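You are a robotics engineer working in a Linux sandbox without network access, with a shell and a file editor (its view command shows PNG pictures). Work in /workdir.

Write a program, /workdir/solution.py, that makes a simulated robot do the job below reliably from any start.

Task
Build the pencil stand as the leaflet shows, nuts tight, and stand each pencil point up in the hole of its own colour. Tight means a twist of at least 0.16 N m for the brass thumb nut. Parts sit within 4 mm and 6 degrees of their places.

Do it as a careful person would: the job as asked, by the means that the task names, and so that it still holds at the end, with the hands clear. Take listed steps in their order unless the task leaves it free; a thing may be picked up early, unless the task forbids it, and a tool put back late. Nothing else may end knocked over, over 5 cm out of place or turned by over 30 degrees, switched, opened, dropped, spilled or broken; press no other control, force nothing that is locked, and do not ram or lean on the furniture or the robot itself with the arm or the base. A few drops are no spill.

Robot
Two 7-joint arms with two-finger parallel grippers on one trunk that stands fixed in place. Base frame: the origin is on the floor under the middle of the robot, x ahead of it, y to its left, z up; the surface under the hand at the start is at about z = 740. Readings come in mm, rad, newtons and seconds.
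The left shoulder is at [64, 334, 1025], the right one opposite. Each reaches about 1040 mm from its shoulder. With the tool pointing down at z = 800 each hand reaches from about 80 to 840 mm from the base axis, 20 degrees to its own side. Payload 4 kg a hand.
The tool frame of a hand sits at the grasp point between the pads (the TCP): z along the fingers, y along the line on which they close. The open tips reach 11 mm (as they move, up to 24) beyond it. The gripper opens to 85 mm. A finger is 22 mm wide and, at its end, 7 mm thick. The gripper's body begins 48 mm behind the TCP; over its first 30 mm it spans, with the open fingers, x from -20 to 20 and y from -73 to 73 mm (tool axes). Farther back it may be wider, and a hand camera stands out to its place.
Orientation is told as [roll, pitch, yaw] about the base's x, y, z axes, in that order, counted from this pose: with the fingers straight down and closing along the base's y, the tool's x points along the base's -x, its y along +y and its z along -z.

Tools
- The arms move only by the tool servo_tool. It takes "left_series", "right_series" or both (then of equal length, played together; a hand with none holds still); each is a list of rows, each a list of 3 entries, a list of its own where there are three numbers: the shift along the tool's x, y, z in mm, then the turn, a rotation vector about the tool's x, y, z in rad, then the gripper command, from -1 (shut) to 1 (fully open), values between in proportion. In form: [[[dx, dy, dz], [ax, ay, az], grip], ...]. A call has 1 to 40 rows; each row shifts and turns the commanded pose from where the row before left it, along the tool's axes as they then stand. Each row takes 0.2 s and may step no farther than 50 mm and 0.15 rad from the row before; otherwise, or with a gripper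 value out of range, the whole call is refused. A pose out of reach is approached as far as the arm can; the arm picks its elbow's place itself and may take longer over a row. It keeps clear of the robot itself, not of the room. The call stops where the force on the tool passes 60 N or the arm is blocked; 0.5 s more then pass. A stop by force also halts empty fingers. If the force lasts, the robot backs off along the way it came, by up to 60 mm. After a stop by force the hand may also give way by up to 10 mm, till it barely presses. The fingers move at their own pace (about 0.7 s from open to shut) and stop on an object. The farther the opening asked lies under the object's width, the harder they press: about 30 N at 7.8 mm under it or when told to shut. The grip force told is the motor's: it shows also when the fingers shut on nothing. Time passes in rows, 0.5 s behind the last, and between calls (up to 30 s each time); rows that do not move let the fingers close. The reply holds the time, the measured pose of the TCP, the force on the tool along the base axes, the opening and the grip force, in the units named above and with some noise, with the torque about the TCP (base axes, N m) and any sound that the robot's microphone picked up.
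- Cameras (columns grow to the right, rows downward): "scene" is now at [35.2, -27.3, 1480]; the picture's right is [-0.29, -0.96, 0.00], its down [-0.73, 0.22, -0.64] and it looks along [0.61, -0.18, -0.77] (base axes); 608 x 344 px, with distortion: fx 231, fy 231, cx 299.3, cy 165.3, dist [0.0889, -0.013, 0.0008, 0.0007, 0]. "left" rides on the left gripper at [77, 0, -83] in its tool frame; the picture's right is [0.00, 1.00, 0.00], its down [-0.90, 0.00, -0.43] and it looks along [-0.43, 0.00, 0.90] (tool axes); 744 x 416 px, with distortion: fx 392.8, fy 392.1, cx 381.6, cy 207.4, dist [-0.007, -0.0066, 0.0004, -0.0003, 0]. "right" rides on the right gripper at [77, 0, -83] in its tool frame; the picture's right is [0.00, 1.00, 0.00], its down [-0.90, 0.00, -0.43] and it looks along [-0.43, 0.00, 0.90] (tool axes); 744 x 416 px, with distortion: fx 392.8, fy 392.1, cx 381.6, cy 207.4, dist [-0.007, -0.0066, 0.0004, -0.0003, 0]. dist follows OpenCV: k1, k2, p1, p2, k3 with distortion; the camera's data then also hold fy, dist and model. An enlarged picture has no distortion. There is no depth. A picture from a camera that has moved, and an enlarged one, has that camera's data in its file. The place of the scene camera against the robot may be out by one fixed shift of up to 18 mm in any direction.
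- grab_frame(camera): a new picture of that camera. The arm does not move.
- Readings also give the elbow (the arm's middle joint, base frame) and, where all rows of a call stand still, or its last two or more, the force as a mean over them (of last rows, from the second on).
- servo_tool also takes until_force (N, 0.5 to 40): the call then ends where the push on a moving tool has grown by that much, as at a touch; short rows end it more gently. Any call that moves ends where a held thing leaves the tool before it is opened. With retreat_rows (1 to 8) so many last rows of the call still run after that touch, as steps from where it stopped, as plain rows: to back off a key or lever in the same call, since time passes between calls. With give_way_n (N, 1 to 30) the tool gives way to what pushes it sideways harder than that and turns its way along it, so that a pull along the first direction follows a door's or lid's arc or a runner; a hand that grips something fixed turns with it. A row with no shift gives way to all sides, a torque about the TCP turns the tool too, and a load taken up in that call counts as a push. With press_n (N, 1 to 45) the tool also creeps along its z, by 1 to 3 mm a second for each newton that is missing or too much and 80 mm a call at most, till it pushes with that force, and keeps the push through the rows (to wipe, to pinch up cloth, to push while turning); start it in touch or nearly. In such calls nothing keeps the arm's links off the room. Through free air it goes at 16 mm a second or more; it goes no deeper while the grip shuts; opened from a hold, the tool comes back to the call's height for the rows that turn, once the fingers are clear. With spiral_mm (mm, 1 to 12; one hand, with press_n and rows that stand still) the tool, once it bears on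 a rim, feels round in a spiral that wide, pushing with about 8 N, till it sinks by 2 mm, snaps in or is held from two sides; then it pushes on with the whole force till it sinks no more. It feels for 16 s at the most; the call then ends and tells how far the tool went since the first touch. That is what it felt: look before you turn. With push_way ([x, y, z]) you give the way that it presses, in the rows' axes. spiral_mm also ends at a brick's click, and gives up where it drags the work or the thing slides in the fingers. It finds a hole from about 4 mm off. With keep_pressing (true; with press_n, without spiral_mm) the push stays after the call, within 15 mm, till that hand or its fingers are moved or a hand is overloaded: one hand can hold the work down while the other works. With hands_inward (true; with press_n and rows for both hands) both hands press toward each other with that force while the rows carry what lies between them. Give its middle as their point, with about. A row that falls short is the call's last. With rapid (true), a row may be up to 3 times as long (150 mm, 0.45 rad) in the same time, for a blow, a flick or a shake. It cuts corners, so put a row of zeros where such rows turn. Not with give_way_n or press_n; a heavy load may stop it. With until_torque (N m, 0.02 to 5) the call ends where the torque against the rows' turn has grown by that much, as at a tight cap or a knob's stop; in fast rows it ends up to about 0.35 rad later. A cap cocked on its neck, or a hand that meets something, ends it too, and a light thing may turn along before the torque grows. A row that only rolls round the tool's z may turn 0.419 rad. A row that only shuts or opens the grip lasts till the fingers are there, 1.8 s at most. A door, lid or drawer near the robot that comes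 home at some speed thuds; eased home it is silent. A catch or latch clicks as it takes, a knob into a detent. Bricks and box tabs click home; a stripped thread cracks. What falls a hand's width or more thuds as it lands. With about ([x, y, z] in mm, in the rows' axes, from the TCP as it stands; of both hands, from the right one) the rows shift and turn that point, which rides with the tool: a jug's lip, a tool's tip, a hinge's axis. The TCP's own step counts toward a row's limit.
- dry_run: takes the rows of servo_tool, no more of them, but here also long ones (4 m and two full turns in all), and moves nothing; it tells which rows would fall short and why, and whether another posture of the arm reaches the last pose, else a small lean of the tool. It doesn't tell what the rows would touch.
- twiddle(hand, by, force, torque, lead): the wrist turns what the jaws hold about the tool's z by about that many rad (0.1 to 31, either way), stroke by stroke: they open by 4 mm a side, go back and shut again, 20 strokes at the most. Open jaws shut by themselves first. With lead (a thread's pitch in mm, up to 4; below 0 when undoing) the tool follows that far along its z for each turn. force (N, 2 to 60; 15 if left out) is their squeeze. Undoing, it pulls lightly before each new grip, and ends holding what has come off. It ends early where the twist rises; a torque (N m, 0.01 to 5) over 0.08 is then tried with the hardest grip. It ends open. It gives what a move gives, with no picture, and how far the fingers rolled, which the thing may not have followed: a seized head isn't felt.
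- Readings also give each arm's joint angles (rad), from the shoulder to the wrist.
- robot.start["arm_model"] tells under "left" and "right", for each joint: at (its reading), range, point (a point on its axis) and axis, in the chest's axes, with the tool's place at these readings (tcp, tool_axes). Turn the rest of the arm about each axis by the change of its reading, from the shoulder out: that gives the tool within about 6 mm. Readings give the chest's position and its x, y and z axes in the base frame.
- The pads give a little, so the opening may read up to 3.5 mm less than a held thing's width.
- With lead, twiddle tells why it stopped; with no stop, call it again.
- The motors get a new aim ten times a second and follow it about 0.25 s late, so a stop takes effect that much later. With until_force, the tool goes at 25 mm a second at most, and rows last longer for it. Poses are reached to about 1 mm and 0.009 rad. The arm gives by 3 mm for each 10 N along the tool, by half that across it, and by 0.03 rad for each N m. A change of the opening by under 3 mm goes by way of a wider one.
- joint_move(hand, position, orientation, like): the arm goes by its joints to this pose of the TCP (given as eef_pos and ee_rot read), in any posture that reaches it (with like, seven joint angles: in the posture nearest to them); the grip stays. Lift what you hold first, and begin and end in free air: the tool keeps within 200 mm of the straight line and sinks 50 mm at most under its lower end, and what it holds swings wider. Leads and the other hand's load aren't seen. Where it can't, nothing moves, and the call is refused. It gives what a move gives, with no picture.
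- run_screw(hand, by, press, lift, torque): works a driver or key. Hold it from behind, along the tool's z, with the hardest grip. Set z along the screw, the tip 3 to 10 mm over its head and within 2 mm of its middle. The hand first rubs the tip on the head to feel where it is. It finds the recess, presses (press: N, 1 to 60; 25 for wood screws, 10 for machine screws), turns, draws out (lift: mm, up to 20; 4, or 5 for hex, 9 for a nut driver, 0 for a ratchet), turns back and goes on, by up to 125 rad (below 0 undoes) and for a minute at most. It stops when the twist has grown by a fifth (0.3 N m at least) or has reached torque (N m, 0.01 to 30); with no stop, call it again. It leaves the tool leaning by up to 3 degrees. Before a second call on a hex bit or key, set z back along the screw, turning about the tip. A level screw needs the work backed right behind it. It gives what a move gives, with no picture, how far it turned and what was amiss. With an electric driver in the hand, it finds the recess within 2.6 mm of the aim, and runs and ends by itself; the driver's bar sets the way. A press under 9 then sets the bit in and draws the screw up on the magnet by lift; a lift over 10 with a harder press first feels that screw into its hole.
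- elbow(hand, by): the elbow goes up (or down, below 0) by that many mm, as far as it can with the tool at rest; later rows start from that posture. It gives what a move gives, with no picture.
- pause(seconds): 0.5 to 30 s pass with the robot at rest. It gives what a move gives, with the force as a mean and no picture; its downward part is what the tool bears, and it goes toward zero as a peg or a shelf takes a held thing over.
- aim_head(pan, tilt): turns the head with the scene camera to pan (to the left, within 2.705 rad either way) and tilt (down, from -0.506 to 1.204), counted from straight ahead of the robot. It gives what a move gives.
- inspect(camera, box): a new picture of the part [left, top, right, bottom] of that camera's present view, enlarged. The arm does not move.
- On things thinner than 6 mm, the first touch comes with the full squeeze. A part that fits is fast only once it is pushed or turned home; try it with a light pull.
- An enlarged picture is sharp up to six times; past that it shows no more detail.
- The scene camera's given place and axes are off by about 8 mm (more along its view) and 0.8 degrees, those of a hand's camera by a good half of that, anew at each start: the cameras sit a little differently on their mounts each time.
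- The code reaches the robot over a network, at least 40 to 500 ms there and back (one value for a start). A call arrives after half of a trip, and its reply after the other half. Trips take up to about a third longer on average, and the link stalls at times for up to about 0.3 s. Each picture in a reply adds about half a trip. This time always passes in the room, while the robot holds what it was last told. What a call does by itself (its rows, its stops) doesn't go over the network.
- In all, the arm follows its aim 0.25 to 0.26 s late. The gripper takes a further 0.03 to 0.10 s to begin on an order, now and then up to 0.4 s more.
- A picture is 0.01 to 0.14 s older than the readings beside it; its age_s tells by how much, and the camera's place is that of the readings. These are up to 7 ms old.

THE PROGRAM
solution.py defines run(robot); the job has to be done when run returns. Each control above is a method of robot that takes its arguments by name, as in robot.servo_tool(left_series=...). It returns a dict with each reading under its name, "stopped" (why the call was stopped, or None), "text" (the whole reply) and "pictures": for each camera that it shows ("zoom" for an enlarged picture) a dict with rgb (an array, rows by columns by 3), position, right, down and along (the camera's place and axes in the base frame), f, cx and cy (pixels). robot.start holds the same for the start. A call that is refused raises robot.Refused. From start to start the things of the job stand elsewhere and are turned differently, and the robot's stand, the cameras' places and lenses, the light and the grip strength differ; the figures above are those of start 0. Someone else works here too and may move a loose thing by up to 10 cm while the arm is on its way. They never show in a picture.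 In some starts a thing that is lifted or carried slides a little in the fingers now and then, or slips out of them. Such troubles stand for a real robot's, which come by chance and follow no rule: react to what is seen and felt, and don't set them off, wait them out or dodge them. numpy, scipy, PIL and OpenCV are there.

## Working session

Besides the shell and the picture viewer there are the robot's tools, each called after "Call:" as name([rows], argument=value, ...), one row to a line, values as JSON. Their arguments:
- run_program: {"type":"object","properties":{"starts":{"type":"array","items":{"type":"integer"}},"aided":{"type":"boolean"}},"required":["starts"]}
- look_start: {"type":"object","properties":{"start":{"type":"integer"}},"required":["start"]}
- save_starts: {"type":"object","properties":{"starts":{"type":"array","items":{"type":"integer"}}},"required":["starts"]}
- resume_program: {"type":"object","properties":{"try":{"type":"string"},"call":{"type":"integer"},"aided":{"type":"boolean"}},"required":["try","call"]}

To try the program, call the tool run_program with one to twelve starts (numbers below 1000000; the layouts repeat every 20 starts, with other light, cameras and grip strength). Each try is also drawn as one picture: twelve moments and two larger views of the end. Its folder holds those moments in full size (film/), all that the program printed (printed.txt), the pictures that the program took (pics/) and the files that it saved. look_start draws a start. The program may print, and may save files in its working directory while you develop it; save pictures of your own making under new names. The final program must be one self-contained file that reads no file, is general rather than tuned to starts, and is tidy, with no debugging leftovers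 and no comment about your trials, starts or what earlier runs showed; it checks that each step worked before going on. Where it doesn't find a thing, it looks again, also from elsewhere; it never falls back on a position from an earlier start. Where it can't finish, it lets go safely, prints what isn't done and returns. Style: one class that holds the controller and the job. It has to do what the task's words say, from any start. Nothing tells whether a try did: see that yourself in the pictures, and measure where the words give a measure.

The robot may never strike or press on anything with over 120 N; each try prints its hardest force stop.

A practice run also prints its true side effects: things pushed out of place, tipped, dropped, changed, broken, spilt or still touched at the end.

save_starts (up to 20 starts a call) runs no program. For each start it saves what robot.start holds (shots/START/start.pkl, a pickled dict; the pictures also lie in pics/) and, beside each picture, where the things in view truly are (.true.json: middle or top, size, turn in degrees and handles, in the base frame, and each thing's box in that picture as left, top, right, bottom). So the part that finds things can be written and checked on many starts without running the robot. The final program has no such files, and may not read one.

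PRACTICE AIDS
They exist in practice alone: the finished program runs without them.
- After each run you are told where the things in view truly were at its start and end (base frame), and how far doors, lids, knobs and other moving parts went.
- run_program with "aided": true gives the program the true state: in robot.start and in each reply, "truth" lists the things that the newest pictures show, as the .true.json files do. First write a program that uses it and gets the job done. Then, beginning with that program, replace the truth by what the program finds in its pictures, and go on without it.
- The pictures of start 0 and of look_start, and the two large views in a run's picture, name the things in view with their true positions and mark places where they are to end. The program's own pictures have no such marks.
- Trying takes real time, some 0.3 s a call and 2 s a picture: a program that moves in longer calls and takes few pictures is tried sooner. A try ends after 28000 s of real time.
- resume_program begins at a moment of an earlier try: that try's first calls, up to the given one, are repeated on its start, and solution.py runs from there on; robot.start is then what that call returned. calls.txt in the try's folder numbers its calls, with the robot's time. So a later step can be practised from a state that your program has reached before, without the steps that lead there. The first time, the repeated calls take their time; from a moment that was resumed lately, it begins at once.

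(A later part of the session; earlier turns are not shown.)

```bash
cd /workdir; cat dev/p5_job.py
```

```text
class PencilStand:
    """Drives the two arms and builds the stand. A step that goes wrong raises RuntimeError."""

    def __init__(self, robot):
        self.robot, self.now = robot, robot.start
        model = robot.start["arm_model"]
        self.shoulder = {h: np.r_[model[h]["point"][0][:2], model[h]["point"][1][2]] + robot.start["chest position"]
                         for h in HANDS}
        self.lens = {h: robot.start["pictures"][h] for h in HANDS}
        self.gap = dict.fromkeys(HANDS, 85.0)
        self.held = dict.fromkeys(HANDS)
        self.cameras = {h: plain_camera() for h in HANDS}
        self.aim = {h: self.pose(h) for h in HANDS}
        self.base = np.array([600, -100, BASE_TOP, 0])
        self.built = [part_at("base", self.base[:3] - 13 * UP)]
        self.built += [part_at("stud", foot + 33 * UP) for foot in studs_of(self.base)]
        self.loose = []
        self.board = self.tray = self.leaflet = self.felt = self.not_bare = np.zeros((0, 3))

    # Moving

    def pose(self, hand):
        R = Rotation.from_euler("xyz", self.now[hand + "_ee_rot"]).as_matrix() @ np.diag([-1.0, 1.0, -1.0])
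        return self.now[hand + "_eef_pos"] + self.cameras[hand].bias, R

    def load(self, hand):
        """What the hand holds, in the base frame."""
        return carried(self.held[hand], *self.pose(hand))

    def steps(self, hand, waypoints, stride=48.0):
        """Poses one row apart through the waypoints, rolling the way that the last joint allows."""
        p0, R0 = self.aim[hand]
        roll = roll_of(self.shoulder[hand], p0, R0)
        if abs(roll) > rad(150):
            roll = math.copysign(roll, self.now[hand + "_joint angles"][6] * (1 if hand == "left" else -1))
        path = []
        for p1, R1 in waypoints:
            tilt = swing(R0[:, 2], R1[:, 2])
            change = roll_of(self.shoulder[hand], p1, R1) - roll
            twist = change + wrap(turn_of((turn(tilt) @ R0).T @ R1)[2] - change)
            n = math.ceil(max(norm(tilt) / 0.14, norm(p1 - p0) / stride, 1))
            spare = max(abs(twist) - math.sqrt((0.145 * n) ** 2 - norm(tilt) ** 2), 0) * np.sign(twist)
            count = math.ceil(abs(spare) / 0.41)
            path += [(p0, R0 @ turn([0, 0, spare * (k + 1) / count])) for k in range(count)]
            path += [(p0 + (p1 - p0) * s, turn(tilt * s) @ R0 @ turn([0, 0, spare + (twist - spare) * s]))
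                     for s in np.r_[1:n + 1, n] / n]
            p0, R0, roll = p1, R1, roll + change
        return path[:-1]

    def play(self, paths, **options):
        """Runs the hands along their paths; returns why they stopped early, or None."""
        count, stop = max(map(len, paths.values())), None
        for first in range(0, count, 40):
            poses = {hand: [self.aim[hand]] + [path[min(k, len(path) - 1)] for k in range(first, min(first + 40, count))]
                     for hand, path in paths.items()}
            self.now = self.robot.servo_tool(**options, **{hand + "_series": [
                [(R.T @ (q - p)).round(3).tolist(), turn_of(R.T @ Q).round(6).tolist(), self.gap[hand] / 42.5 - 1]
                for (p, R), (q, Q) in zip(rows, rows[1:])] for hand, rows in poses.items()})
            self.aim.update({hand: rows[-1] for hand, rows in poses.items()})
            stop = self.now["stopped"] or next((key for key in self.now if "out of reach" in key), None)
            if stop:
                break
        for hand in paths:
            (p, R), (q, Q) = self.aim[hand], self.pose(hand)
            off = turn_of(Q @ R.T)
            log("      miss", q - p, off * 1000)
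            if stop or "press_n" in options or norm(q - p) > 4 or norm(off) > 0.02:
                self.aim[hand] = q, Q
            else:
                self.aim[hand] = p + (q - p) * (0.8 if count > 6 else 0.4), turn(0.3 * off) @ R
        for hand, held in self.held.items():
            if held and (self.now[hand + "_grip_width"] < 0.8 * WIDTH[held.kind] - 3.5
                         or f"({hand} hand): the held thing left" in (stop or "")):
                self.held[hand] = None
                self.grip(hand, WIDTH[held.kind] + 8)
                raise RuntimeError(f"the {held.kind} slipped out of the {hand} hand")
        return stop

    def move(self, hand, *waypoints, stride=48.0):
        stop = self.play({hand: self.steps(hand, waypoints, stride)})
        if stop:
            raise RuntimeError(f"the {hand} hand was stopped: {stop}")

    def shift(self, hand, by, stride=25.0):
        p, R = self.aim[hand]
        self.move(hand, (p + by, R), stride=stride)

    def feel(self, hand, by, force, stride=5.0):
        """Shifts the hand until it touches something; tells whether it did."""
        p, R = self.aim[hand]
        return bool(self.play({hand: self.steps(hand, [(p + by, R)], stride)}, until_force=force))

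    def settle(self, hand, p, R, tip=(0, 0, 0)):
        """Moves to the pose, again if the point tip of the tool's frame has missed its place."""
        for _ in range(3):
            self.move(hand, (p, R), stride=25.0)
            q, Q = self.pose(hand)
            if norm(p + R @ tip - q - Q @ tip) < 1.3:
                break

    def grip(self, hand, gap):
        self.gap[hand] = gap
        self.play({hand: [self.aim[hand]]})
        return self.now[hand + "_grip_width"]

    def withdraw(self, hand, gap, back=30.0):
        """Opens the fingers to gap and draws them back."""
        self.held[hand] = None
        self.grip(hand, gap)
        self.shift(hand, -back * self.aim[hand][1][:, 2], min(back / 2, 40))

    def obstacles(self, but=None):
        return np.vstack([self.leaflet, self.felt] + [surface(part) for part in self.loose + self.built if part is not but])

    def ground(self):
        return np.vstack([self.board, self.tray])

    def room(self, hand, p, R, points):
        """The least distance of the hand at this pose, and of its load, from the points and the table."""
        held = self.held[hand]
        gap = WIDTH[held.kind] if held else self.gap[hand]
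        low = min(lowest(p, R, gap), underside(carried(held, p, R)) if held else 1e3)
        return min(clearance(points, p, R, gap, held), low - TABLE, 20 + 5 * (729 - wrist_distance(self.shoulder[hand], p, R)))

    def route(self, hand, p, R, vias=()):
        """A path to the pose, no higher than it needs to be to keep clear of everything."""
        other = HANDS[hand == "left"]
        points = np.vstack([self.obstacles(), self.ground()[::3], hand_points(*self.pose(other), self.gap[other])])
        p0, R0 = self.aim[hand]
        enough = min(18, self.room(hand, p0, R0, points), self.room(hand, p, R, points)) - 1

        def raised(q, Q, z):
            q = np.r_[q[:2], z]
            while wrist_distance(self.shoulder[hand], q, Q) > 727:
                q[:2] += 4 * unit((self.shoulder[hand] - q + WRIST * Q[:, 2])[:2])
            return q, Q

        inward = (p0 + p) / 2 + 130 * unit(self.shoulder[hand] - (p0 + p) / 2)
        best = -math.inf, None
        for rise in (0, 25, 50, 80, 120, 170, 230):
            z = min(max(p0[2], p[2]) + rise, 1150)
            for via in ([], *vias, [inward]):
                way = [raised(p0, R0, z)] * bool(z > p0[2] + 1) + [raised(q, R, z) for q in via]
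                way += [raised(p, R, z)] * bool(z > p[2] + 1) + [(p, R)]
                least = 18
                for pose in self.steps(hand, way, 20.0):
                    least = min(least, self.room(hand, *pose, points))
                    if least <= best[0]:
                        break
                if least >= enough:
                    return self.steps(hand, way)
                best = max(best, (least, way), key=itemgetter(0))
        if best[0] < min(2, enough):
            raise RuntimeError(f"no free way for the {hand} hand")
        return self.steps(hand, best[1])

    def travel(self, vias=(), **poses):
        stop = self.play({hand: self.route(hand, *pose, vias) for hand, pose in poses.items()})
        if stop:
            raise RuntimeError(f"a hand was stopped on its way: {stop}")

    def swing_to(self, hand, p, R, joints):
        """Lifts the hand high, and takes it by its joints to the pose, in a posture near these angles."""
        p0, R0 = self.aim[hand]
        back = p0 - 50 * R0[:, 2]
        high = np.r_[back[:2], max(back[2], 1100)]
        angles = Rotation.from_matrix(R @ np.diag([-1.0, 1.0, -1.0])).as_euler("xyz")
        for way in ([back, high], [high + 60 * unit((p - high) * [1, 1, 0])], [high + 50 * UP]):
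            self.play({hand: self.steps(hand, [(q, R0) for q in way])})
            with suppress(self.robot.Refused):
                self.now = self.robot.joint_move(hand=hand, position=p.tolist(), orientation=angles.tolist(), like=joints)
                self.aim[hand] = self.pose(hand)
                return
        raise RuntimeError(f"the {hand} arm found no way into another posture")

    def flipped(self, hand):
        """Whether the arm leans backward or its wrist is bent up."""
        joints = self.now[hand + "_joint angles"]
        return joints[1] < 0 or joints[5] < 0

    def park(self, hand):
        """Takes the hand aside, with its elbow up and its wrist bent down."""
        side = 1 if hand == "left" else -1
        p, R = np.array([500, side * 550, 1060.0]), tool_axes(rad(-side * 10), rad(5))
        if not self.flipped(hand):
            with suppress(RuntimeError):
                return self.travel(**{hand: (p, R)})
        self.swing_to(hand, p, R, [-0.4, 0.45, 0, 1.3, 0, 1.3, 0])

    # Looking

    def viewpoint(self, hand, target, heading, slant, distance, spins):
        """A free pose whose camera sees the target along about this heading and slant from the vertical."""
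        options, shoulder = [], self.shoulder[hand]
        for h, s, d, spin in product(range(-90, 91, 15), (0, -10, 10), (0, 60, 130), spins):
            R = tool_axes(heading + rad(h), rad(slant + s + 19.5)) @ turn(SIGHTLINE * rad(spin))
            p = target - R @ (CAMERA_AT + (distance + d) * SIGHTLINE)
            if reach(shoulder, p, R) > 10:
                cost = abs(h) + 2 * abs(s) + 0.3 * d + 15 * abs(math.sin(rad(spin))) + strain(shoulder, p, R)
                options.append((cost, p, R))
        points = self.obstacles()
        for _, p, R in sorted(options, key=itemgetter(0)):
            if self.room(hand, p, R, points) > 19:
                return p, R
        raise RuntimeError("no place to look from")

    def look(self, hand, target, radius=1e3):
        """A picture from the hand's camera, enlarged to show radius (mm) around the target."""
        lens = self.lens[hand]
        p, R = self.pose(hand)
        q = (R.T @ (target - p) - CAMERA_AT) @ CAMERA_AXES
        size = np.array(lens["rgb"].shape[1::-1])
        half = size / size[1] * np.clip(lens["f"] * (radius + 10) / max(q[2], 50), 40, size[1] / 2)
        middle = np.clip([lens["cx"], lens["cy"]] + lens["f"] * q[:2] / max(q[2], 50), half, size - half)
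        reply = self.robot.inspect(camera=hand, box=[int(x) for x in np.r_[middle - half, middle + half]])
        return make_view(reply["pictures"]["zoom"], self.cameras[hand], norm(q), self.now[hand + "_grip_width"])

    def look_from(self, hand, target, radius, *angles, spins=range(0, 360, 45)):
        """One picture for each (heading from the arm's own, slant, distance)."""
        views = []
        for heading, slant, distance in angles:
            heading = bearing(target - self.shoulder[hand]) + rad(heading)
            self.travel(**{hand: self.viewpoint(hand, target, heading, slant, distance, spins)})
            views.append(self.look(hand, target, radius))
        return views

    def overview(self, variant=0):
        """Slanting pictures of the whole work from both hands."""
        views, swerve = [], (0, 20, -20)[variant % 3]
        for x, y, heading, slant in ((560, 130, 75, 32), (660, 130, 15, 20)):
            targets = {"left": np.array([x, y - 70, TABLE]), "right": np.array([x, -y - 70, TABLE])}
            self.travel(**{h: self.viewpoint(h, targets[h], rad(side * heading + swerve), slant, 450, (0, 45, -45))
                           for h, side in zip(HANDS, (-1, 1))})
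            views += [self.look(h, targets[h]) for h in HANDS]
        return views

    def calibrate(self):
        """Finds the base, and sets the colours and true places of both hand cameras by it."""
        self.cameras = {h: plain_camera() for h in HANDS}
        self.travel(left=(np.array([480, 200, 1060.0]), tool_axes(rad(-15))),
                    right=(np.array([500, -430, 1060.0]), tool_axes(0)))
        for variant in range(3):
            views = self.overview(variant)
            for camera in self.cameras.values():
                camera.gain = TABLE_COLOUR / np.mean([table_colour(v) for v in views if v.camera is camera], 0)
            score, base = max((find_wheel(v, "base", [600, -100, BASE_TOP], (250, 400)) for v in views[1::2]),
                              key=itemgetter(0))
            if score > 0.45:
                break
        else:
            raise RuntimeError("the base is not to be seen")
        self.set_base(base)
        self.leaflet = find_leaflet(views, self.built[0])
        self.park("left")
        close = self.look_from("right", base[:3], 72, (90, 22, 250), (-90, 22, 250), spins=[0])
        outward = bearing(base[:3] - self.shoulder["right"])
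        for side in (1, -1):
            beside = base[:3] + 100 * level(outward + side * rad(100))
            self.travel(right=self.viewpoint("right", beside, outward + math.pi, 20, 300, [180]))
            close.append(self.look("right", base[:3], 72))
        base, share = fit_camera(close, base)
        if share < 0.6:
            raise RuntimeError("the base does not show clearly")
        self.set_base(turned_to_fit(close, base, self.on_base()[1:]))
        self.park("right")
        close = self.look_from("left", base[:3], 72, (45, 30, 320), (-45, 30, 280), spins=[0])
        close += [v for v in views[::2] if in_sight(v, self.built[0])]
        self.cameras["left"].bias += (base - fit_camera(close, base, known=base)[0])[:3]
        self.park("left")
        return views

    def on_base(self):
        """What is built so far, in the base's own frame."""
        return [in_tool(part, self.base[:3], turn(self.base[3] * UP)) for part in self.built]

    def set_base(self, base):
        self.built = [carried(part, base[:3], turn(base[3] * UP)) for part in self.on_base()]
        self.base = base

    def wheel(self):
        """The kind and pose of the stand's topmost wheel."""
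        for part in self.built:
            if part.kind == "ring":
                return "ring", np.r_[end_of(part, 1), bearing(part.red)]
        return "base", self.base

    def unhidden(self, view, shift=0.0):
        """The view without the things that stand in front of the stand's wheel."""
        things = [altered(part, at=part.at + shift) for part in self.built if part.kind in ("nut", "cup", "pencil")]
        things += [self.load("right")] if self.held["right"] else []
        top = self.wheel()[1][2]
        return covered(view, [points[points[:, 2] > top - 4] for points in map(surface, things) if points[:, 2].max() > top])

    def check_stand(self):
        """Corrects the stand's place by a picture from where the right hand is; tells whether that was enough."""
        kind, wheel = self.wheel()
        view = self.unhidden(self.look("right", wheel[:3], 85))
        seen, share = fit_wheel_edges([view], kind, wheel, (3, 3, 0.01, 0.05), reaches=(3, 2, 1, 0.6))
        log("STAND", share, (seen - wheel) * [1, 1, 1, 57])
        if share < 0.3:
            self.find_stand()
        else:
            self.set_base(self.base + seen - wheel)
        return share >= 0.3

    def find_stand(self):
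        """Finds the stand anew, near where it was."""
        kind, wheel = self.wheel()
        seen = wheel
        for radius, half, distance in ((190, 130, 340), (80, 12, 260)):
            views = self.look_from("right", seen[:3], radius, (70, 25, distance), (-70, 25, distance))
            score, seen = max((find_wheel(v, kind, seen[:3], half) for v in views), key=itemgetter(0))
        views = [self.unhidden(view, seen[:3] - wheel[:3]) for view in views]
        seen, share = fit_wheel_edges(views, kind, seen, (3, 3, 0.01, 0.05), reaches=(2, 1, 0.6))
        log("FOUND STAND", score, share, seen)
        if share < 0.3:
            raise RuntimeError("the stand is not to be seen")
        self.set_base(turned_to_fit(views, seen, self.on_base()[1:]) if kind == "base" else self.base + seen - wheel)

    def take_stock(self, views):
        """Lists the loose parts and the low things that the fingers must not land on."""
        centre, half = np.array([600, -130, 0]), (270, 420)
        known = list(self.built)
        self.loose = []
        if not self.count("ring"):
            score, ring = max((find_wheel(v, "ring", centre + 768 * UP, half) for v in views), key=itemgetter(0))
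            if score > 0.66:
                self.loose.append(part_at("ring", ring[:3] - 4 * UP, red=level(ring[3])))
        for kind, total in (("cup", 1), ("spacer", 3), ("nut", 3)):
            self.loose += find_parts(views, kind, centre, half, known + self.loose)[:total - self.count(kind)]
        self.tray = find_flat(views, "tray", TABLE + 16, centre - [0, 300, 0], (300, 400))
        self.board = find_flat(views, "board", TABLE + 8, centre, (300, 500))
        table = floor_plan(centre + TABLE * UP, (380, 560), 10.0)
        self.not_bare = table[tidy(votes_for(views, "table", table)[0], 3, 1) == 0]

    def count(self, kind):
        return sum(part.kind == kind for part in self.built)

    def examine(self, part):
        """The part's exact pose, from two close pictures."""
        size = math.hypot(RADIUS[part.kind], LENGTH[part.kind] / 2)
        views = self.look_from("right", part.at, size + 15, (55, 40, 240), (-55, 40, 240))
        if part.kind == "ring":
            wheel = end_of(part, 1)
            for half in (45, 6):
                scores, sightings = zip(*[find_wheel(v, "ring", wheel[:3], half) for v in views])
                wheel, share = fit_wheel(views, "ring", sightings)
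            log("RING", scores, wheel, share)
            if min(scores) < 0.6 or share < 0.3:
                raise RuntimeError("the ring is not where it was")
            part.at, part.red = self.grounded(part_at("ring", wheel[:3] - 4 * UP)), level(wheel[3])
            return
        others = [other for other in self.loose + self.built if other is not part]
        guesses = find_parts(views, part.kind, part.at, size + 15, others)
        guesses = sorted(guesses, key=lambda other: norm(other.at - part.at))[:1] + [part]
        found, share = max((fit_part(views, guess, 3, 0.1, (2, 1, 0.6)) for guess in guesses),
                           key=lambda fit: fit[1] + 0.1 * (fit[0].axis @ guesses[0].axis > 0))
        if found.axis[2] > math.cos(rad(4)):
            found, share = fit_part(views, part_at(part.kind, found.at), 2, 1e-4, (1, 0.6))
        if share < 0.4 or max(filled(view, found) for view in views) < 0.3:
            raise RuntimeError(f"the {part.kind} is not where it was")
        log("EXAMINED", found, share, underside(found), [filled(view, found) for view in views])
        part.at, part.axis = self.grounded(found), found.axis

    def grounded(self, part):
        """The part's middle, set exactly on the table or the board if it is nearly there."""
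        floors = self.base[2] - LENGTH["base"] + np.array([0, 8])
        sink = min(underside(part) - floors, key=abs)
        return part.at - sink * UP * (abs(sink) < 3)
```

```bash
cd /workdir; cat dev/p6_parts.py
```

```text
    # Handling parts

    def placing(self, held, goals, points, margin=5.0):
        """The easiest free pose of the right hand that sets what it holds on one of the goals."""
        shoulder, gap = self.shoulder["right"], WIDTH[held.kind] + 8
        options = [(strain(shoulder, p, R) + goal.cost, p, R, goal) for goal in goals for p, R in poses_for(held, goal)
                   if R[2, 2] < -0.4 and (goal.drop == 0 or held.kind != "nut" or R[2, 2] < -0.999)]
        for _, p, R, goal in sorted(options, key=itemgetter(0)):
            if (min(reach(shoulder, q, R) for q in (p, p + (goal.drop + 15) * UP)) > margin
                    and lowest(p, R, gap) > TABLE + 1 and clearance(points, p, R, gap) > 0.5):
                return p, R, goal
        return None

    def gripping(self, part, goals):
        """The easiest grip on the part that also lets the hand set it on one of the goals."""
        shoulder, things = self.shoulder["right"], self.obstacles(but=part)
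        options = sorted(((cost + strain(shoulder, p, R) / 2, p, R, top) for cost, p, R, top in grips_on(part)
                          if lowest(p, R, WIDTH[part.kind]) > TABLE + 1 and reach(shoulder, p, R) > 7),
                         key=itemgetter(0))
        hopeless = set()
        for spare, room in ((12, 6), (7, 1.5)):
            gap = WIDTH[part.kind] + spare
            for _, p, R, top in options:
                held = in_tool(top, p, R)
                key = tuple(np.round(np.r_[held.at, 50 * held.axis, 50 * getattr(held, "red", UP)]))
                if key in hopeless or clearance(self.ground(), p, R, gap) < 1.2 or any(
                        clearance(things, p - back * R[:, 2], R, gap) < room for back in (0, 15, 35)):
                    continue
                if self.placing(held, goals, things, 8):
                    return p, R, gap, top
                hopeless.add(key)
        return None

    def rests_for(self, part):
        """Free places within easy reach where the part can be set down, upright if possible."""
        points = np.vstack([self.obstacles(but=part), self.ground(), self.not_bare])
        grid = floor_plan(np.array([490, -240, TABLE]), (140, 320), 20.0).reshape(-1, 3)
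        free = cKDTree(points[:, :2]).query(grid[:, :2])[0] - (75 if part.kind == "pencil" else RADIUS[part.kind])
        far = np.linalg.norm((grid - self.shoulder["right"])[:, :2], axis=1)
        cost = 8 * np.maximum(70 - free, 0) + np.abs(far - 520) + 0.2 * np.linalg.norm(grid - part.at, axis=1)
        spot = grid[cost.argmin()]
        if part.kind == "ring":
            return [[part_at("ring", spot + 4 * UP, red=level(rad(a)), drop=0, cost=0) for a in range(0, 360, 30)]]
        if part.kind == "pencil":
            return [[part_at("pencil", spot + (10 + 88 * rise) * UP, level(rad(a)) + rise * UP, drop=0, cost=100 * rise)
                     for a in range(0, 360, 30) for rise in (0, 0.55)]]
        home = bearing(self.shoulder["right"] - spot)
        return [[standing_on(part.kind, spot, drop=0, cost=0)],
                [part_at(part.kind, spot + RADIUS[part.kind] * UP, level(home + rad(a)), drop=0, cost=abs(a))
                 for a in range(-90, 91, 30)]]

    def pick(self, part, p, R, gap, top):
        """Takes the part with the right hand and lifts it."""
        self.gap["right"] = gap
        self.travel(right=(p - 35 * R[:, 2], R))
        view = self.look("right", part.at, math.hypot(RADIUS[part.kind], LENGTH[part.kind] / 2) + 10)
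        seen, share = fit_part([view], top, (2, 2, 0.01), 1e-4, (2, 1, 0.6))
        log("SEEN", seen, share, seen.at - part.at, *([colour_gap(lacquer_of([view], seen), part.lacquer, 0.15), fit_ends([view], altered(seen, lacquer=lacquer_of([view], seen)), 20)] if part.kind == "pencil" else []))
        if share < 0.25 or norm(seen.at - part.at) > 3:
            raise RuntimeError(f"the {part.kind} has moved")
        p = p + (seen.at - part.at) / 2
        self.settle("right", p - 25 * R[:, 2], R)
        if self.feel("right", p - self.aim["right"][0], 6) and norm(p - self.pose("right")[0]) > (4.8 if part.kind == "pencil" else 2.5):
            q, R = self.pose("right")
            self.felt = np.vstack([self.felt] + [q + R @ [x, side * (gap / 2 + 4), fingertip(gap)] for x in (-6, 6) for side in (-1, 1)])
            self.withdraw("right", gap)
            raise RuntimeError(f"a finger touched something beside the {part.kind}")
        if not -4 < self.grip("right", 0) - WIDTH[part.kind] < 2:
            self.withdraw("right", gap)
            raise RuntimeError(f"the fingers did not close on the {part.kind}")
        held = in_tool(altered(seen, at=(seen.at + part.at) / 2), *self.pose("right"))
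        held.at[1] = math.copysign(44, held.at[1]) if part.kind == "ring" else 0
        self.held["right"] = held
        self.loose = [other for other in self.loose if other is not part]
        self.shift("right", 25 * UP)
        log("HELD", held)

    def set_down(self, goals):
        way = self.placing(self.held["right"], goals, self.obstacles())
        if not way:
            raise RuntimeError(f"the {self.held['right'].kind} cannot be set down in this grip")
        p, R, goal = way
        self.travel(right=(p + 40 * UP, R))
        if self.feel("right", -52 * UP, 3, 3.0) and self.load("right").at[2] > goal.at[2] + 11:
            self.felt = np.vstack([self.felt, surface(goal)])
            self.shift("right", 30 * UP)
            raise RuntimeError(f"something lies where the {goal.kind} was to be set down")
        self.loose.append(goal)
        self.withdraw("right", WIDTH[goal.kind] + 8)
        return goal

    def set_aside(self, part):
        """Takes the part and sets it down in a free place, upright if it can be gripped for that."""
        for rests in self.rests_for(part):
            grip = self.gripping(part, rests)
            if grip:
                self.pick(part, *grip)
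                return self.set_down(rests)
        raise RuntimeError(f"the {part.kind} cannot be gripped where it is")

    def clear_base(self):
        """Sets aside the loose parts that lean over the base."""
        for part in list(self.loose):
            points = surface(part) - self.base[:3]
            if np.any((np.hypot(*points.T[:2]) < RADIUS["base"] - 3) & (points[:, 2] > 0)):
                self.examine(part)
                self.set_aside(part)
                self.find_stand()

    def fetch(self, kind, goals):
        """Gets a part of this kind into the right hand, in a grip that suits one of the goals."""
        parts = [part for part in self.loose if part.kind == kind]
        if not parts:
            raise RuntimeError(f"no {kind} is to be seen")
        part = min(parts, key=lambda part: norm(part.at - self.base[:3]))
        for _ in range(4):
            self.examine(part)
            grip = self.gripping(part, goals)
            if grip:
                return self.pick(part, *grip)
            part = self.set_aside(part)
        raise RuntimeError(f"the {kind} cannot be brought upright")

    def seats(self, kind, k):
        """Where the k-th part of this kind belongs, and through what drop it gets there."""
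        centre, foot = self.base[:3], studs_of(self.base)[k % 3]
        if kind == "ring":
            near = unit(self.shoulder["right"] - centre)
            reds = [level(self.base[3] + rad(a)) for a in (0, 120, 240)]
            return [part_at(kind, centre + 54 * UP, red=red, drop=16, cost=-30 * red @ near) for red in reds]
        at, drop = {"spacer": (foot, 66), "nut": (foot + 58 * UP, 8), "cup": (centre, 58)}[kind]
        return [standing_on(kind, at, drop=drop, cost=0)]

    def seating(self, kind, k):
        """The pose of the right hand that seats its load; with a nut it is rolled back, ready to turn."""
        held = self.held["right"]
        way = self.placing(held, self.seats(kind, k), self.obstacles())
        if not way:
            raise RuntimeError(f"the {kind} cannot be seated in this grip")
        p, R, goal = way
        if kind == "nut":
            R = R @ turn([0, 0, -1.2 - roll_of(self.shoulder["right"], p, R)])
        return goal.at - R @ held.at, R, goal

    def hover(self, kind, k, nudge=(0, 0)):
        """Brings the load just over its seat, checking from there where the stand is; returns the seat."""
        for _ in range(3):
            p, R, goal = self.seating(kind, k)
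            self.travel(right=(p + (goal.drop + 12) * UP, R))
            if kind == "ring" or self.check_stand():
                p, R, goal = self.seating(kind, k)
                self.settle("right", p + np.r_[nudge, goal.drop + 4.5], R, end_of(self.held["right"], -1))
                log("ABOVE", self.load("right").at - goal.at)
                return goal
        raise RuntimeError("the stand does not show clearly")

    def insert(self, kind, k):
        """Lowers the load onto its seat, feeling round for the way wherever it catches, and lets go."""
        goal = self.hover(kind, k)

        def left():
            return self.load("right").at[2] - goal.at[2]

        for width in (0, 2, 2, 4, 2, 4):
            if width:
                down = self.aim["right"][1].T @ -UP
                self.play({"right": [self.aim["right"]]}, press_n=8, spiral_mm=width, push_way=down.round(4).tolist())
            touched = self.feel("right", -(left() + 8) * UP, 6, 2.0)
            log("TOUCH", self.load("right").at - goal.at)
            if not touched or left() < -3.5:
                break
            if left() < 3:
                self.built.append(goal)
                return self.withdraw("right", WIDTH[kind] + 8)
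        self.shift("right", (goal.drop + 12 - left()) * UP)
        raise RuntimeError(f"the {kind} did not go home")

    def start_thread(self, k):
        """Turns the nut onto the tip of its stud until it holds against a light pull; returns its seat."""
        for nudge in ((0, 0), (0, 0), (1.5, 0), (-1.5, 0), (0, 1.5), (0, -1.5), (0, 0), (-1.2, 1.2), (1.2, -1.2)):
            goal = self.hover("nut", k, nudge)
            self.feel("right", -11 * UP, 4, 1.5)
            log("TOUCH", self.load("right").at - goal.at)
            p, R = self.aim["right"]
            self.play({"right": [(p, R @ turn([0, 0, 0.4 * n])) for n in range(7)]}, press_n=5)
            log("ROLLED", self.load("right").at - goal.at)
            if all(self.feel("right", 4 * UP, 3, 0.8) for _ in range(2)):
                return goal
            self.move("right", (self.aim["right"][0], R), (p + 12 * UP, R))
        raise RuntimeError("the nut did not take its thread")

    def tighten(self, goal):
        """Runs the started nut down its stud until the twist is reached."""
        nut, rolled = self.held["right"], 0.0
        self.held["right"], self.gap["right"] = None, WIDTH["nut"] + 11
        for _ in range(5):
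            self.now = self.robot.twiddle(hand="right", by=31, force=15, torque=NUT_TORQUE, lead=NUT_PITCH)
            self.aim["right"] = self.pose("right")
            rolled += self.now["fingers rolled"]
            high = carried(nut, *self.pose("right")).at[2] - goal.at[2] - max(5.5 - NUT_PITCH * rolled / (2 * math.pi), 0.5)
            log("TWIDDLE", rolled, high)
            if "torque asked for" in (self.now["stopped"] or "") and rolled > 25:
                self.built.append(goal)
                return self.shift("right", 30 * UP, 15)
            if abs(high) > 1.5 or self.now["stopped"]:
                self.grip("right", self.gap["right"])
                self.feel("right", -high * UP, 5, 2.0)
        self.shift("right", 30 * UP, 15)
        raise RuntimeError("the nut did not get tight")

    def fit(self, kind, k):
        """Fetches the k-th part of this kind and fits it to the stand."""
        if not self.count("ring"):
            self.clear_base()
        self.fetch(kind, self.seats(kind, k))
        if kind == "nut":
            self.tighten(self.start_thread(k))
        else:
            self.insert(kind, k)
        self.check_stand()
```

```bash
cd /workdir; cat dev/p7_pencils.py dev/p8_top.py dev/final_tail.py; cat dev/harness.py dev/tail_full.py dev/tail_nut.py
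```

```text
    # Handling pencils. The right hand picks one up, the left turns it upright, and the right takes it by its point.

    def scan(self, centre, distance, swerve=0):
        """Two pictures of a patch of the table, from its left and from its right, at the same brightness."""
        views, heading = [], np.clip(90 + (520 - centre[0]) / 4, 60, 130)
        for side in (1, -1):
            self.travel(right=self.viewpoint("right", centre - [15, 0, 0], rad(side * heading + swerve), 22, distance, [side * heading]))
            if self.gap["right"] < 85:
                self.grip("right", 85.0)
            views.append(self.look("right", centre))
            views[-1].image *= np.clip(TABLE_COLOUR.mean() / (table_colour(views[-1]) * views[-1].camera.gain).mean(), 0.75, 1.3)
        return views

    def survey_tray(self, colours, swerve):
        """Finds the tray, and lists the pencils of these colours that lie in it."""
        centre = self.tray.mean(0) if len(self.tray) else self.base[:3] - [0, 300, 10]
        self.tray = find_flat(self.scan(centre, 460, swerve), "tray", TABLE + 16, centre, 330)
        if len(self.tray):
            centre = self.tray.mean(0)
            found = find_pencils(self.scan(centre, 340, swerve), centre, np.ptp(self.tray, axis=0)[:2] / 2 + 40)
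            self.loose = name_pencils(found, colours, self.loose)
            log("TRAY", centre, np.ptp(self.tray, axis=0), found, self.loose)

    def search_table(self, colour, near, swerve):
        """Looks the table over, patch by patch, for the pencil of this colour."""
        patches = [np.array([x, y, TABLE]) for x in (370, 560, 720) for y in (-620, -400, -180, 40)]
        for centre in sorted(patches, key=lambda centre: norm(centre - near)):
            try:
                views = self.scan(centre, 440, swerve)
            except RuntimeError:
                self.park("right")
                continue
            found = [p for p in find_pencils(views, centre, 200) if all(distance_to(q, p.at) > 4 for q in self.loose + self.built)]
            log("PATCH", centre, found)
            for pencil in name_pencils(found, [colour], []):
                heading = math.degrees(bearing(pencil.axis) - bearing(pencil.at - self.shoulder["right"]))
                views = self.look_from("right", pencil.at, 105, (heading + 90, 25, 290), (heading - 90, 25, 290))
                pencil = at_rest(fit_pencil(views, pencil, 4, 0.04, 20))
                log("CLOSE", pencil)
                if pencil.score > 0.3:
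                    self.loose.append(pencil)
                    return pencil
        raise RuntimeError(f"the {colour} pencil is not to be seen")

    def locate(self, k, trial):
        """The k-th pencil; after a trouble it is looked for anew."""
        colours, swerve, near = list(PAINTS)[k:], (0, 0, 20, -20)[trial % 4], self.pose("right")[0]
        self.loose = [part for part in self.loose if hasattr(part, "colour")]
        if trial or all(pencil.colour != colours[0] for pencil in self.loose):
            self.park("left")
            self.survey_tray(colours, swerve)
        return next((p for p in self.loose if p.colour == colours[0]), None) or self.search_table(colours[0], near, swerve)

    def meeting(self):
        """The place beside the stand where the hands meet, and the axes of the left and the right hand there."""
        place = np.array([min(self.base[0] - 132, 410), self.base[1] - 242, TABLE + 110])
        return place, tool_axes(rad(-75), rad(90)), tool_axes(rad(15))

    def pencil_grip(self, pencil):
        """A free pose of the right hand, with its opening, that grips the pencil across."""
        shoulder, things, ground = self.shoulder["right"], self.obstacles(but=pencil), self.ground()
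        stand = np.vstack([surface(part) for part in self.built])
        options = []
        for along, side, lean in product(range(-70, 71, 10), (-1, 1), (0, -15, 15, -30, 30)):
            x, pinch = side * pencil.axis, pencil.at + along * pencil.axis
            z = turn(x * rad(lean)) @ unit(x * x[2] - UP)
            p, R = pinch - (fingertip(15) - 7) * z, np.c_[x, np.cross(z, x), z]
            if reach(shoulder, p, R) > 7 and lowest(p - 4 * z, R, 12) > TABLE - 1.5:
                cramped = clearance(np.vstack([stand, ground[ground[:, 2] > pinch[2] - 3]]), p, R, 15) < 4
                options.append((abs(along - 8) + 3 * abs(lean) + 150 * cramped + strain(shoulder, p, R), p, R))
        for (gap, room), (_, p, R) in product(((14, 0), (12, 0), (11, -2)), sorted(options, key=itemgetter(0))):
            if all(clearance(things, p - back * R[:, 2], R, gap) > room for back in (3, 15, 35)):
                return p, R, gap
        raise RuntimeError(f"the {pencil.colour} pencil cannot be gripped where it is")

    def hand_over(self, giver, taker, p, back):
        """The taker goes on to p and grips the pencil; the giver lets go and draws back."""
        if self.feel(taker, p - self.aim[taker][0], 4) and norm(p - self.pose(taker)[0]) > 3:
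            self.withdraw(taker, 44, 60)
            raise RuntimeError(f"the {taker} hand touched the pencil too soon")
        pencil, kept, self.held[giver] = self.load(giver), self.held[giver], None
        if self.grip(taker, 0) < 3:
            self.held[giver] = kept
            self.withdraw(taker, 44, 60)
            raise RuntimeError(f"the {taker} hand did not get the pencil")
        held = in_tool(pencil, *self.pose(taker))
        log("HANDED", held)
        self.held[taker] = altered(held, at=held.at * [1, 0, 1], axis=unit(held.axis * [1, 0, 1]))
        self.withdraw(giver, 44, back)

    def turn_upright(self):
        """Changes the right hand's grip from across the pencil to along it, with the point inside the hand."""
        (place, upright, R), held = self.meeting(), self.held["right"]
        ahead, self.gap["left"] = upright[:, 2], 44.0
        if self.pose("left")[1][2, 2] < -0.5:
            self.travel(right=(place + 100 * ahead, R))
            self.swing_to("left", place - 110 * ahead + 250 * UP, upright @ turn([0, -0.2, 0]), [1.1, 0.5, 0, 1.6, 0, -0.8, 0])
            self.travel(left=(place - 110 * ahead, upright))
        axis, taken = R[:, 0] * np.sign(held.axis[0]), -held.at[0] * held.axis[0]
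        taken += -46 if taken > -25 else 46
        place = place + max(taken + 20, 0) * UP + 22 * R[:, 0] * (taken * held.axis[0] > 0)
        p, Q = place - (fingertip(8) - 9) * ahead, np.c_[axis, np.cross(ahead, axis), ahead]
        self.travel(right=(place - taken * axis - R @ held.at, R), left=(p - 95 * ahead, Q))
        self.move("left", (p - 30 * ahead, Q))
        self.hand_over("right", "left", p + self.load("right").at + taken * axis - place, 110 - taken)
        self.move("left", (self.aim["left"][0], upright))
        pencil = self.load("left")
        p = pencil.at + 48 * pencil.axis + fingertip(8) * UP
        self.move("right", (p + 50 * UP, R))
        self.hand_over("left", "right", p, 95)

    def gauge(self):
        """Shows the pencil to the left hand's camera, and corrects its place in the right hand if it has slid."""
        (place, _, R), held = self.meeting(), self.held["right"]
        self.travel(right=(place - 30 * UP - R @ end_of(held, -1), R))
        seen, share = fit_in_jaws(self.look("left", place + 25 * UP, 80), held, *self.pose("right"))
        log("GAUGE", share, end_of(seen, -1) - end_of(held, -1), end_of(seen, 1) - end_of(held, 1))
        if share > 0.8 and norm(end_of(seen, -1) - end_of(held, -1)) > 1.8:
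            self.held["right"] = seen

    def threading(self, hole, R, z):
        """The pose that holds the pencil through the hole with its butt at height z, as upright as the reach allows."""
        shoulder, butt = self.shoulder["right"], end_of(self.held["right"], -1)
        for lean in np.radians(np.arange(0, 10, 0.25)):
            tilt = turn(lean * unit(np.cross(hole - shoulder, UP)))
            p = hole + (z - hole[2]) * tilt[:, 2] - tilt @ R @ butt
            if wrist_distance(shoulder, p, tilt @ R) < 725:
                break
        return p, tilt @ R

    def carry_round(self, k):
        """Carries the pencil round the stand to just above the k-th hole; returns the hand's axes there."""
        wheel, held = self.wheel()[1], self.held["right"]
        hole, (p0, R0) = holes_of(wheel)[k], self.aim["right"]
        first, last = bearing(p0 - wheel[:3]), bearing(hole - wheel[:3])
        outward = bearing(hole - self.shoulder["right"])
        start = wrap(bearing(R0[:, 0]) - outward)
        end = wrap(last + math.pi / 2 - outward, math.pi)
        sweep, way = wrap(last - first), []
        for s in np.linspace(0, 1, 2 + int(abs(sweep) / 0.5)):
            R = tool_axes(outward + start + s * (end - start))
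            R = turn(swing(R @ held.axis, UP)) @ R
            way.append(self.threading(around(wheel[:3], 95, first + s * sweep), R, wheel[2] + 17))
        self.move("right", (np.r_[p0[:2], way[0][0][2]], R0), *way, self.threading(hole, R, wheel[2] + 13))
        return R

    def sink(self, k, R):
        """Lowers the pencil through the k-th hole; tells whether it came to stand in its pocket."""
        top, floor, butt = self.wheel()[1][2], self.base[2], end_of(self.held["right"], -1)
        heights = np.r_[np.arange(top + 4, top - 5, -2), np.linspace(top - 14, floor + 12, 5), np.arange(floor + 4, floor - 22, -2)]
        reached = top
        for nudge in ((0, 0, 0), (0, 0, 0), (1.8, 0, 0), (-1.8, 0, 0), (0, 1.8, 0), (0, -1.8, 0)):
            hole, start = holes_of(self.wheel()[1])[k] + R @ nudge, min(reached, top) + 6
            p, Q = self.threading(hole, R, start)
            self.settle("right", p, Q, butt)
            log("ABOVE", end_of(self.load("right"), -1) - hole)
            miss = self.aim["right"][0] - p
            path = [self.threading(hole, R, z) for z in heights[heights < start]]
            touched = self.play({"right": [(p + miss, Q) for p, Q in path]}, until_force=4)
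            reached = end_of(self.load("right"), -1)[2]
            log("SUNK", end_of(self.load("right"), -1) - hole)
            if touched and reached < floor - POCKET_DEPTH / 2 - 1:
                return True
        self.move("right", self.threading(hole, R, top + 30), stride=15.0)
        return False

    def stand(self, k, trial):
        """Stands the k-th pencil in its hole."""
        pencil = self.locate(k, trial)
        self.pick(pencil, *self.pencil_grip(pencil), pencil)
        self.turn_upright()
        for _ in range(3):
            self.gauge()
            R = self.carry_round(k)
            if self.check_stand() and self.sink(k, R):
                pocket = np.r_[holes_of(self.wheel()[1])[k][:2], self.base[2] - POCKET_DEPTH]
                self.built.append(standing_on("pencil", pocket, colour=pencil.colour, lacquer=pencil.lacquer))
                self.withdraw("right", 16, 65)
                return
        raise RuntimeError(f"the {pencil.colour} pencil did not go into its pocket")

    # The whole job

    def put_down(self):
        """Sets what the hands hold on the table, and takes the left hand aside."""
        if self.held["left"]:
            self.park("right")
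            p, R = self.aim["left"][0], self.meeting()[1] @ turn([0, 0, 0.5])
            self.move("left", (p, R), (p + (TABLE + 15 - lowest(p, R, 44)) * UP, R), stride=25.0)
            self.withdraw("left", 44)
        self.park("left")
        if self.held["right"] and self.flipped("right"):
            self.park("right")
        if self.held["right"]:
            self.set_down(sum(self.rests_for(self.load("right")), []))

    def attempt(self, kind, k, trial):
        """One try at a step; each but the first begins with empty hands and new pictures."""
        if trial:
            self.put_down()
            self.park("right")
            self.gap["right"] = 85.0
        if kind == "base":
            self.take_stock(self.calibrate())
        elif self.count(kind) > k:
            return
        elif kind == "pencil":
            self.stand(k, trial)
        else:
            if trial:
                self.find_stand()
                self.park("right")
                self.take_stock(self.overview(trial))
                log(self.loose)
                self.park("left")
            self.fit(kind, k)

    def persist(self, kind, k):
        """Takes one step of the leaflet, looking anew after each trouble; tells whether it is done."""
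        self.felt = np.zeros((0, 3))
        for trial in range(6):
            try:
                self.attempt(kind, k, trial)
                return True
            except (RuntimeError, self.robot.Refused) as trouble:
                print(f"Trouble with {name_of(kind, k)}: {trouble}.")
        return False

    def look_over(self):
        """Looks at the stand from two sides, and names any pencil that does not show in its hole."""
        views = self.look_from("right", self.base[:3] + 90 * UP, 110, (40, 40, 340), (-40, 40, 340), spins=[0])
        for pencil in self.built:
            if pencil.kind == "pencil":
                share = max(fit_part([view], pencil, 1, 0.01, (2, 1))[1] for view in views)
                log("LOOK OVER", pencil.colour, share)
                if share < 0.2:
                    print(f"The {pencil.colour} pencil does not show in its hole.")

    def build(self):
        """Works through the leaflet, and ends with both hands empty and aside."""
        undone = list(STEPS)
        while undone and self.persist(*undone[0]):
            undone.pop(0)
        if undone:
            print("Not done: " + ", ".join(name_of(*step) for step in undone) + ".")
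        for _ in range(3):
            try:
                self.put_down()
                self.park("right")
                return self.look_over()
            except (RuntimeError, self.robot.Refused) as trouble:
                print(f"Trouble at the end: {trouble}.")


def run(robot):
    PencilStand(robot).build()

import pickle, time, traceback
LOG = open("log.txt", "w")
def log(*a):
    LOG.write(" ".join(str(np.round(x, 2)) if isinstance(x, (np.ndarray, float)) else show(x) for x in a) + "\n"); LOG.flush()
def show(x):
    if isinstance(x, Item) and hasattr(x, "kind"):
        return "<%s %s %s %s>" % (getattr(x, "colour", "") + x.kind, x.at.round(1), x.axis.round(3), round(getattr(x, "score", 0), 2))
    if isinstance(x, (list, tuple)): return "[" + ", ".join(show(y) for y in x) + "]"
    if isinstance(x, np.ndarray): return str(x.round(2)) if x.size < 7 else "R(z=%s,x=%s)" % (x[:, 2].round(2), x[:, 0].round(2)) if x.shape == (3, 3) else "arr%s" % (x.shape,)
    if isinstance(x, Item): return "view"
    if isinstance(x, float): return "%.2f" % x
    return str(x)[:300]
np.set_printoptions(suppress=True, linewidth=200)
class Spy:
    def __init__(s, robot): s.robot = robot; s.start = robot.start; s.n = 0; s.Refused = robot.Refused; s.truth = {}
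    def __getattr__(s, name):
        def call(**k):
            r = getattr(s.robot, name)(**k); s.n += 1
            hands = [h for h in HANDS if h + "_series" in k or k.get("hand") == h]
            opts = {a: (len(b) if "series" in a else b) for a, b in k.items()}
            std = ("eef_pos", "ee_rot", "contact_force", "torque", "grip_width", "finger_force", "joint angles", "elbow", "chest", "head pan", "joints allow", "mean force")
            extra = {a: b for a, b in r.items() if a not in ("text", "pictures", "truth", "time") and not any(t in a for t in std) and b is not None}
            log("  #%d t=%.1f" % (s.n, r.get("time", 0)), name, opts, *["%s p=%s F=%s T=%s w=%s ff=%s j=%s" % (h, r[h + "_eef_pos"], r[h + "_contact_force"], r[h + "_torque"], r[h + "_grip_width"], r[h + "_finger_force"], np.round(r[h + "_joint angles"], 1).tolist()) for h in hands if h + "_eef_pos" in r], str(extra) if extra else "")
            if name in ("twiddle",) or "spiral_mm" in k: LOG.write("     TEXT " + " | ".join(l for l in r["text"].split("\n") if not l.startswith(("left_", "right_", "chest", "head", "time", "left joints", "right joints")))[:700] + "\n")
            return r
        return call
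def trace(names, funcs=()):
    def wrapm(name, f, skip):
        def g(*a, **k):
            if skip: log(">", name, show(a[skip:]), show(list(k.items())) if k else "")
            try: r = f(*a, **k)
            except RuntimeError as e:
                log("!", name, e); raise
            if r is not None: log("<", name, show(r))
            return r
        return g
    for name in names: setattr(PencilStand, name, wrapm(name, getattr(PencilStand, name), 1))
    for name in funcs: globals()[name] = wrapm(name, globals()[name], 0)
def dump(job, name="state.pkl"):
    pickle.dump({k: v for k, v in vars(job).items() if k not in ("robot",)}, open(name, "wb"))

trace(["examine", "take_stock", "calibrate", "fit", "pick", "gripping", "set_down", "insert", "start_thread", "set_aside", "find_stand", "swing_to", "tighten", "pencil_grip", "hand_over", "turn_upright", "carry_round", "sink", "stand", "locate", "attempt", "put_down", "gauge"], ["find_parts"])
_persist = PencilStand.persist
def persist(self, kind, k):
    r = _persist(self, kind, k)
    dump(self, "state_%d.pkl" % self.robot.n)
    if (kind, k) == ("base", 0): log(self.loose)
    return r
PencilStand.persist = persist
def run(robot):
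    job = PencilStand(Spy(robot))
    try:
        job.build()
    except Exception:
        print(traceback.format_exc()); log(traceback.format_exc())
    dump(job); print(len(job.built), job.now["time"], job.robot.n)

trace(["examine", "pick", "set_down"])
def restored(robot, run, call):
    job = PencilStand.__new__(PencilStand)
    vars(job).update(pickle.load(open("/workdir/runs/%s/state_%d.pkl" % (run, call), "rb")))
    job.robot = Spy(robot); job.now = robot.start
    return job
def run(robot):
    self = restored(robot, "018_start23", 92 + 3)
    try:
        kind, k = "nut", 0
        self.fetch(kind, self.seats(kind, k))
        p, R, goal = self.seating(kind, k)
        self.travel(right=(p + 20 * UP, R))
        self.check_stand()
        p, R, goal = self.seating(kind, k)
        R = R @ turn([0, 0, -1.6 - roll_of(self.shoulder["right"], p, R)])
        p = goal.at - R @ self.held["right"].at
        off = lambda: self.load("right").at - goal.at
        for nudge, n, opts in [((0, 0), 8, {}), ((0, 0), 4, {}), ((1.5, 0), 8, {}), ((-1.5, 0), 8, {}), ((0, 1.5), 8, {}), ((0, -1.5), 8, {}),
                               ((0, 0), 8, dict(give_way_n=2)), ((1.5, 0), 8, dict(give_way_n=2)), ((-1.5, 0), 8, dict(give_way_n=2)),
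                               ((0, 1.5), 8, dict(give_way_n=2)), ((0, -1.5), 8, dict(give_way_n=2))]:
            log("TRY", nudge, n, opts)
            self.settle("right", p + np.r_[nudge, 12], R); log("ABOVE", off())
            self.feel("right", -10 * UP, 4, 1.5); log("TOUCH", off())
            q, Q = self.aim["right"]
            self.play({"right": [(q, Q @ turn([0, 0, 0.4 * k])) for k in range(0, n + 1)]}, press_n=5, **opts); log("ROLLED", off(), self.pose("right")[1][:, 2])
            a = self.feel("right", 4 * UP, 3, 0.8); log("PULL", a, off())
            b = self.feel("right", 4 * UP, 3, 0.8); log("PULL", b, off())
            if b:
                q, Q = self.aim["right"]
                self.play({"right": [(q + 0.06 * k * UP, Q @ turn([0, 0, -0.0 * k])) for k in range(1, 2)]})
                q, Q = self.aim["right"]
                self.play({"right": [(q, Q @ turn([0, 0, -0.4 * k])) for k in range(1, n + 2)]}); log("BACK", off())
                for _ in range(3):
                    c = self.feel("right", 5 * UP, 4, 0.8); log("PULL", c, off())
                    if not c: break
                    q, Q = self.aim["right"]
                    self.play({"right": [(q, Q @ turn([0, 0, -0.25]))]})
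                else: break
            self.move("right", (p + 20 * UP, R))
            self.check_stand()
            goal = self.seats(kind, k)[0]; p = goal.at - R @ self.held["right"].at
    except Exception:
        print(traceback.format_exc()); log(traceback.format_exc())
    dump(self)
```

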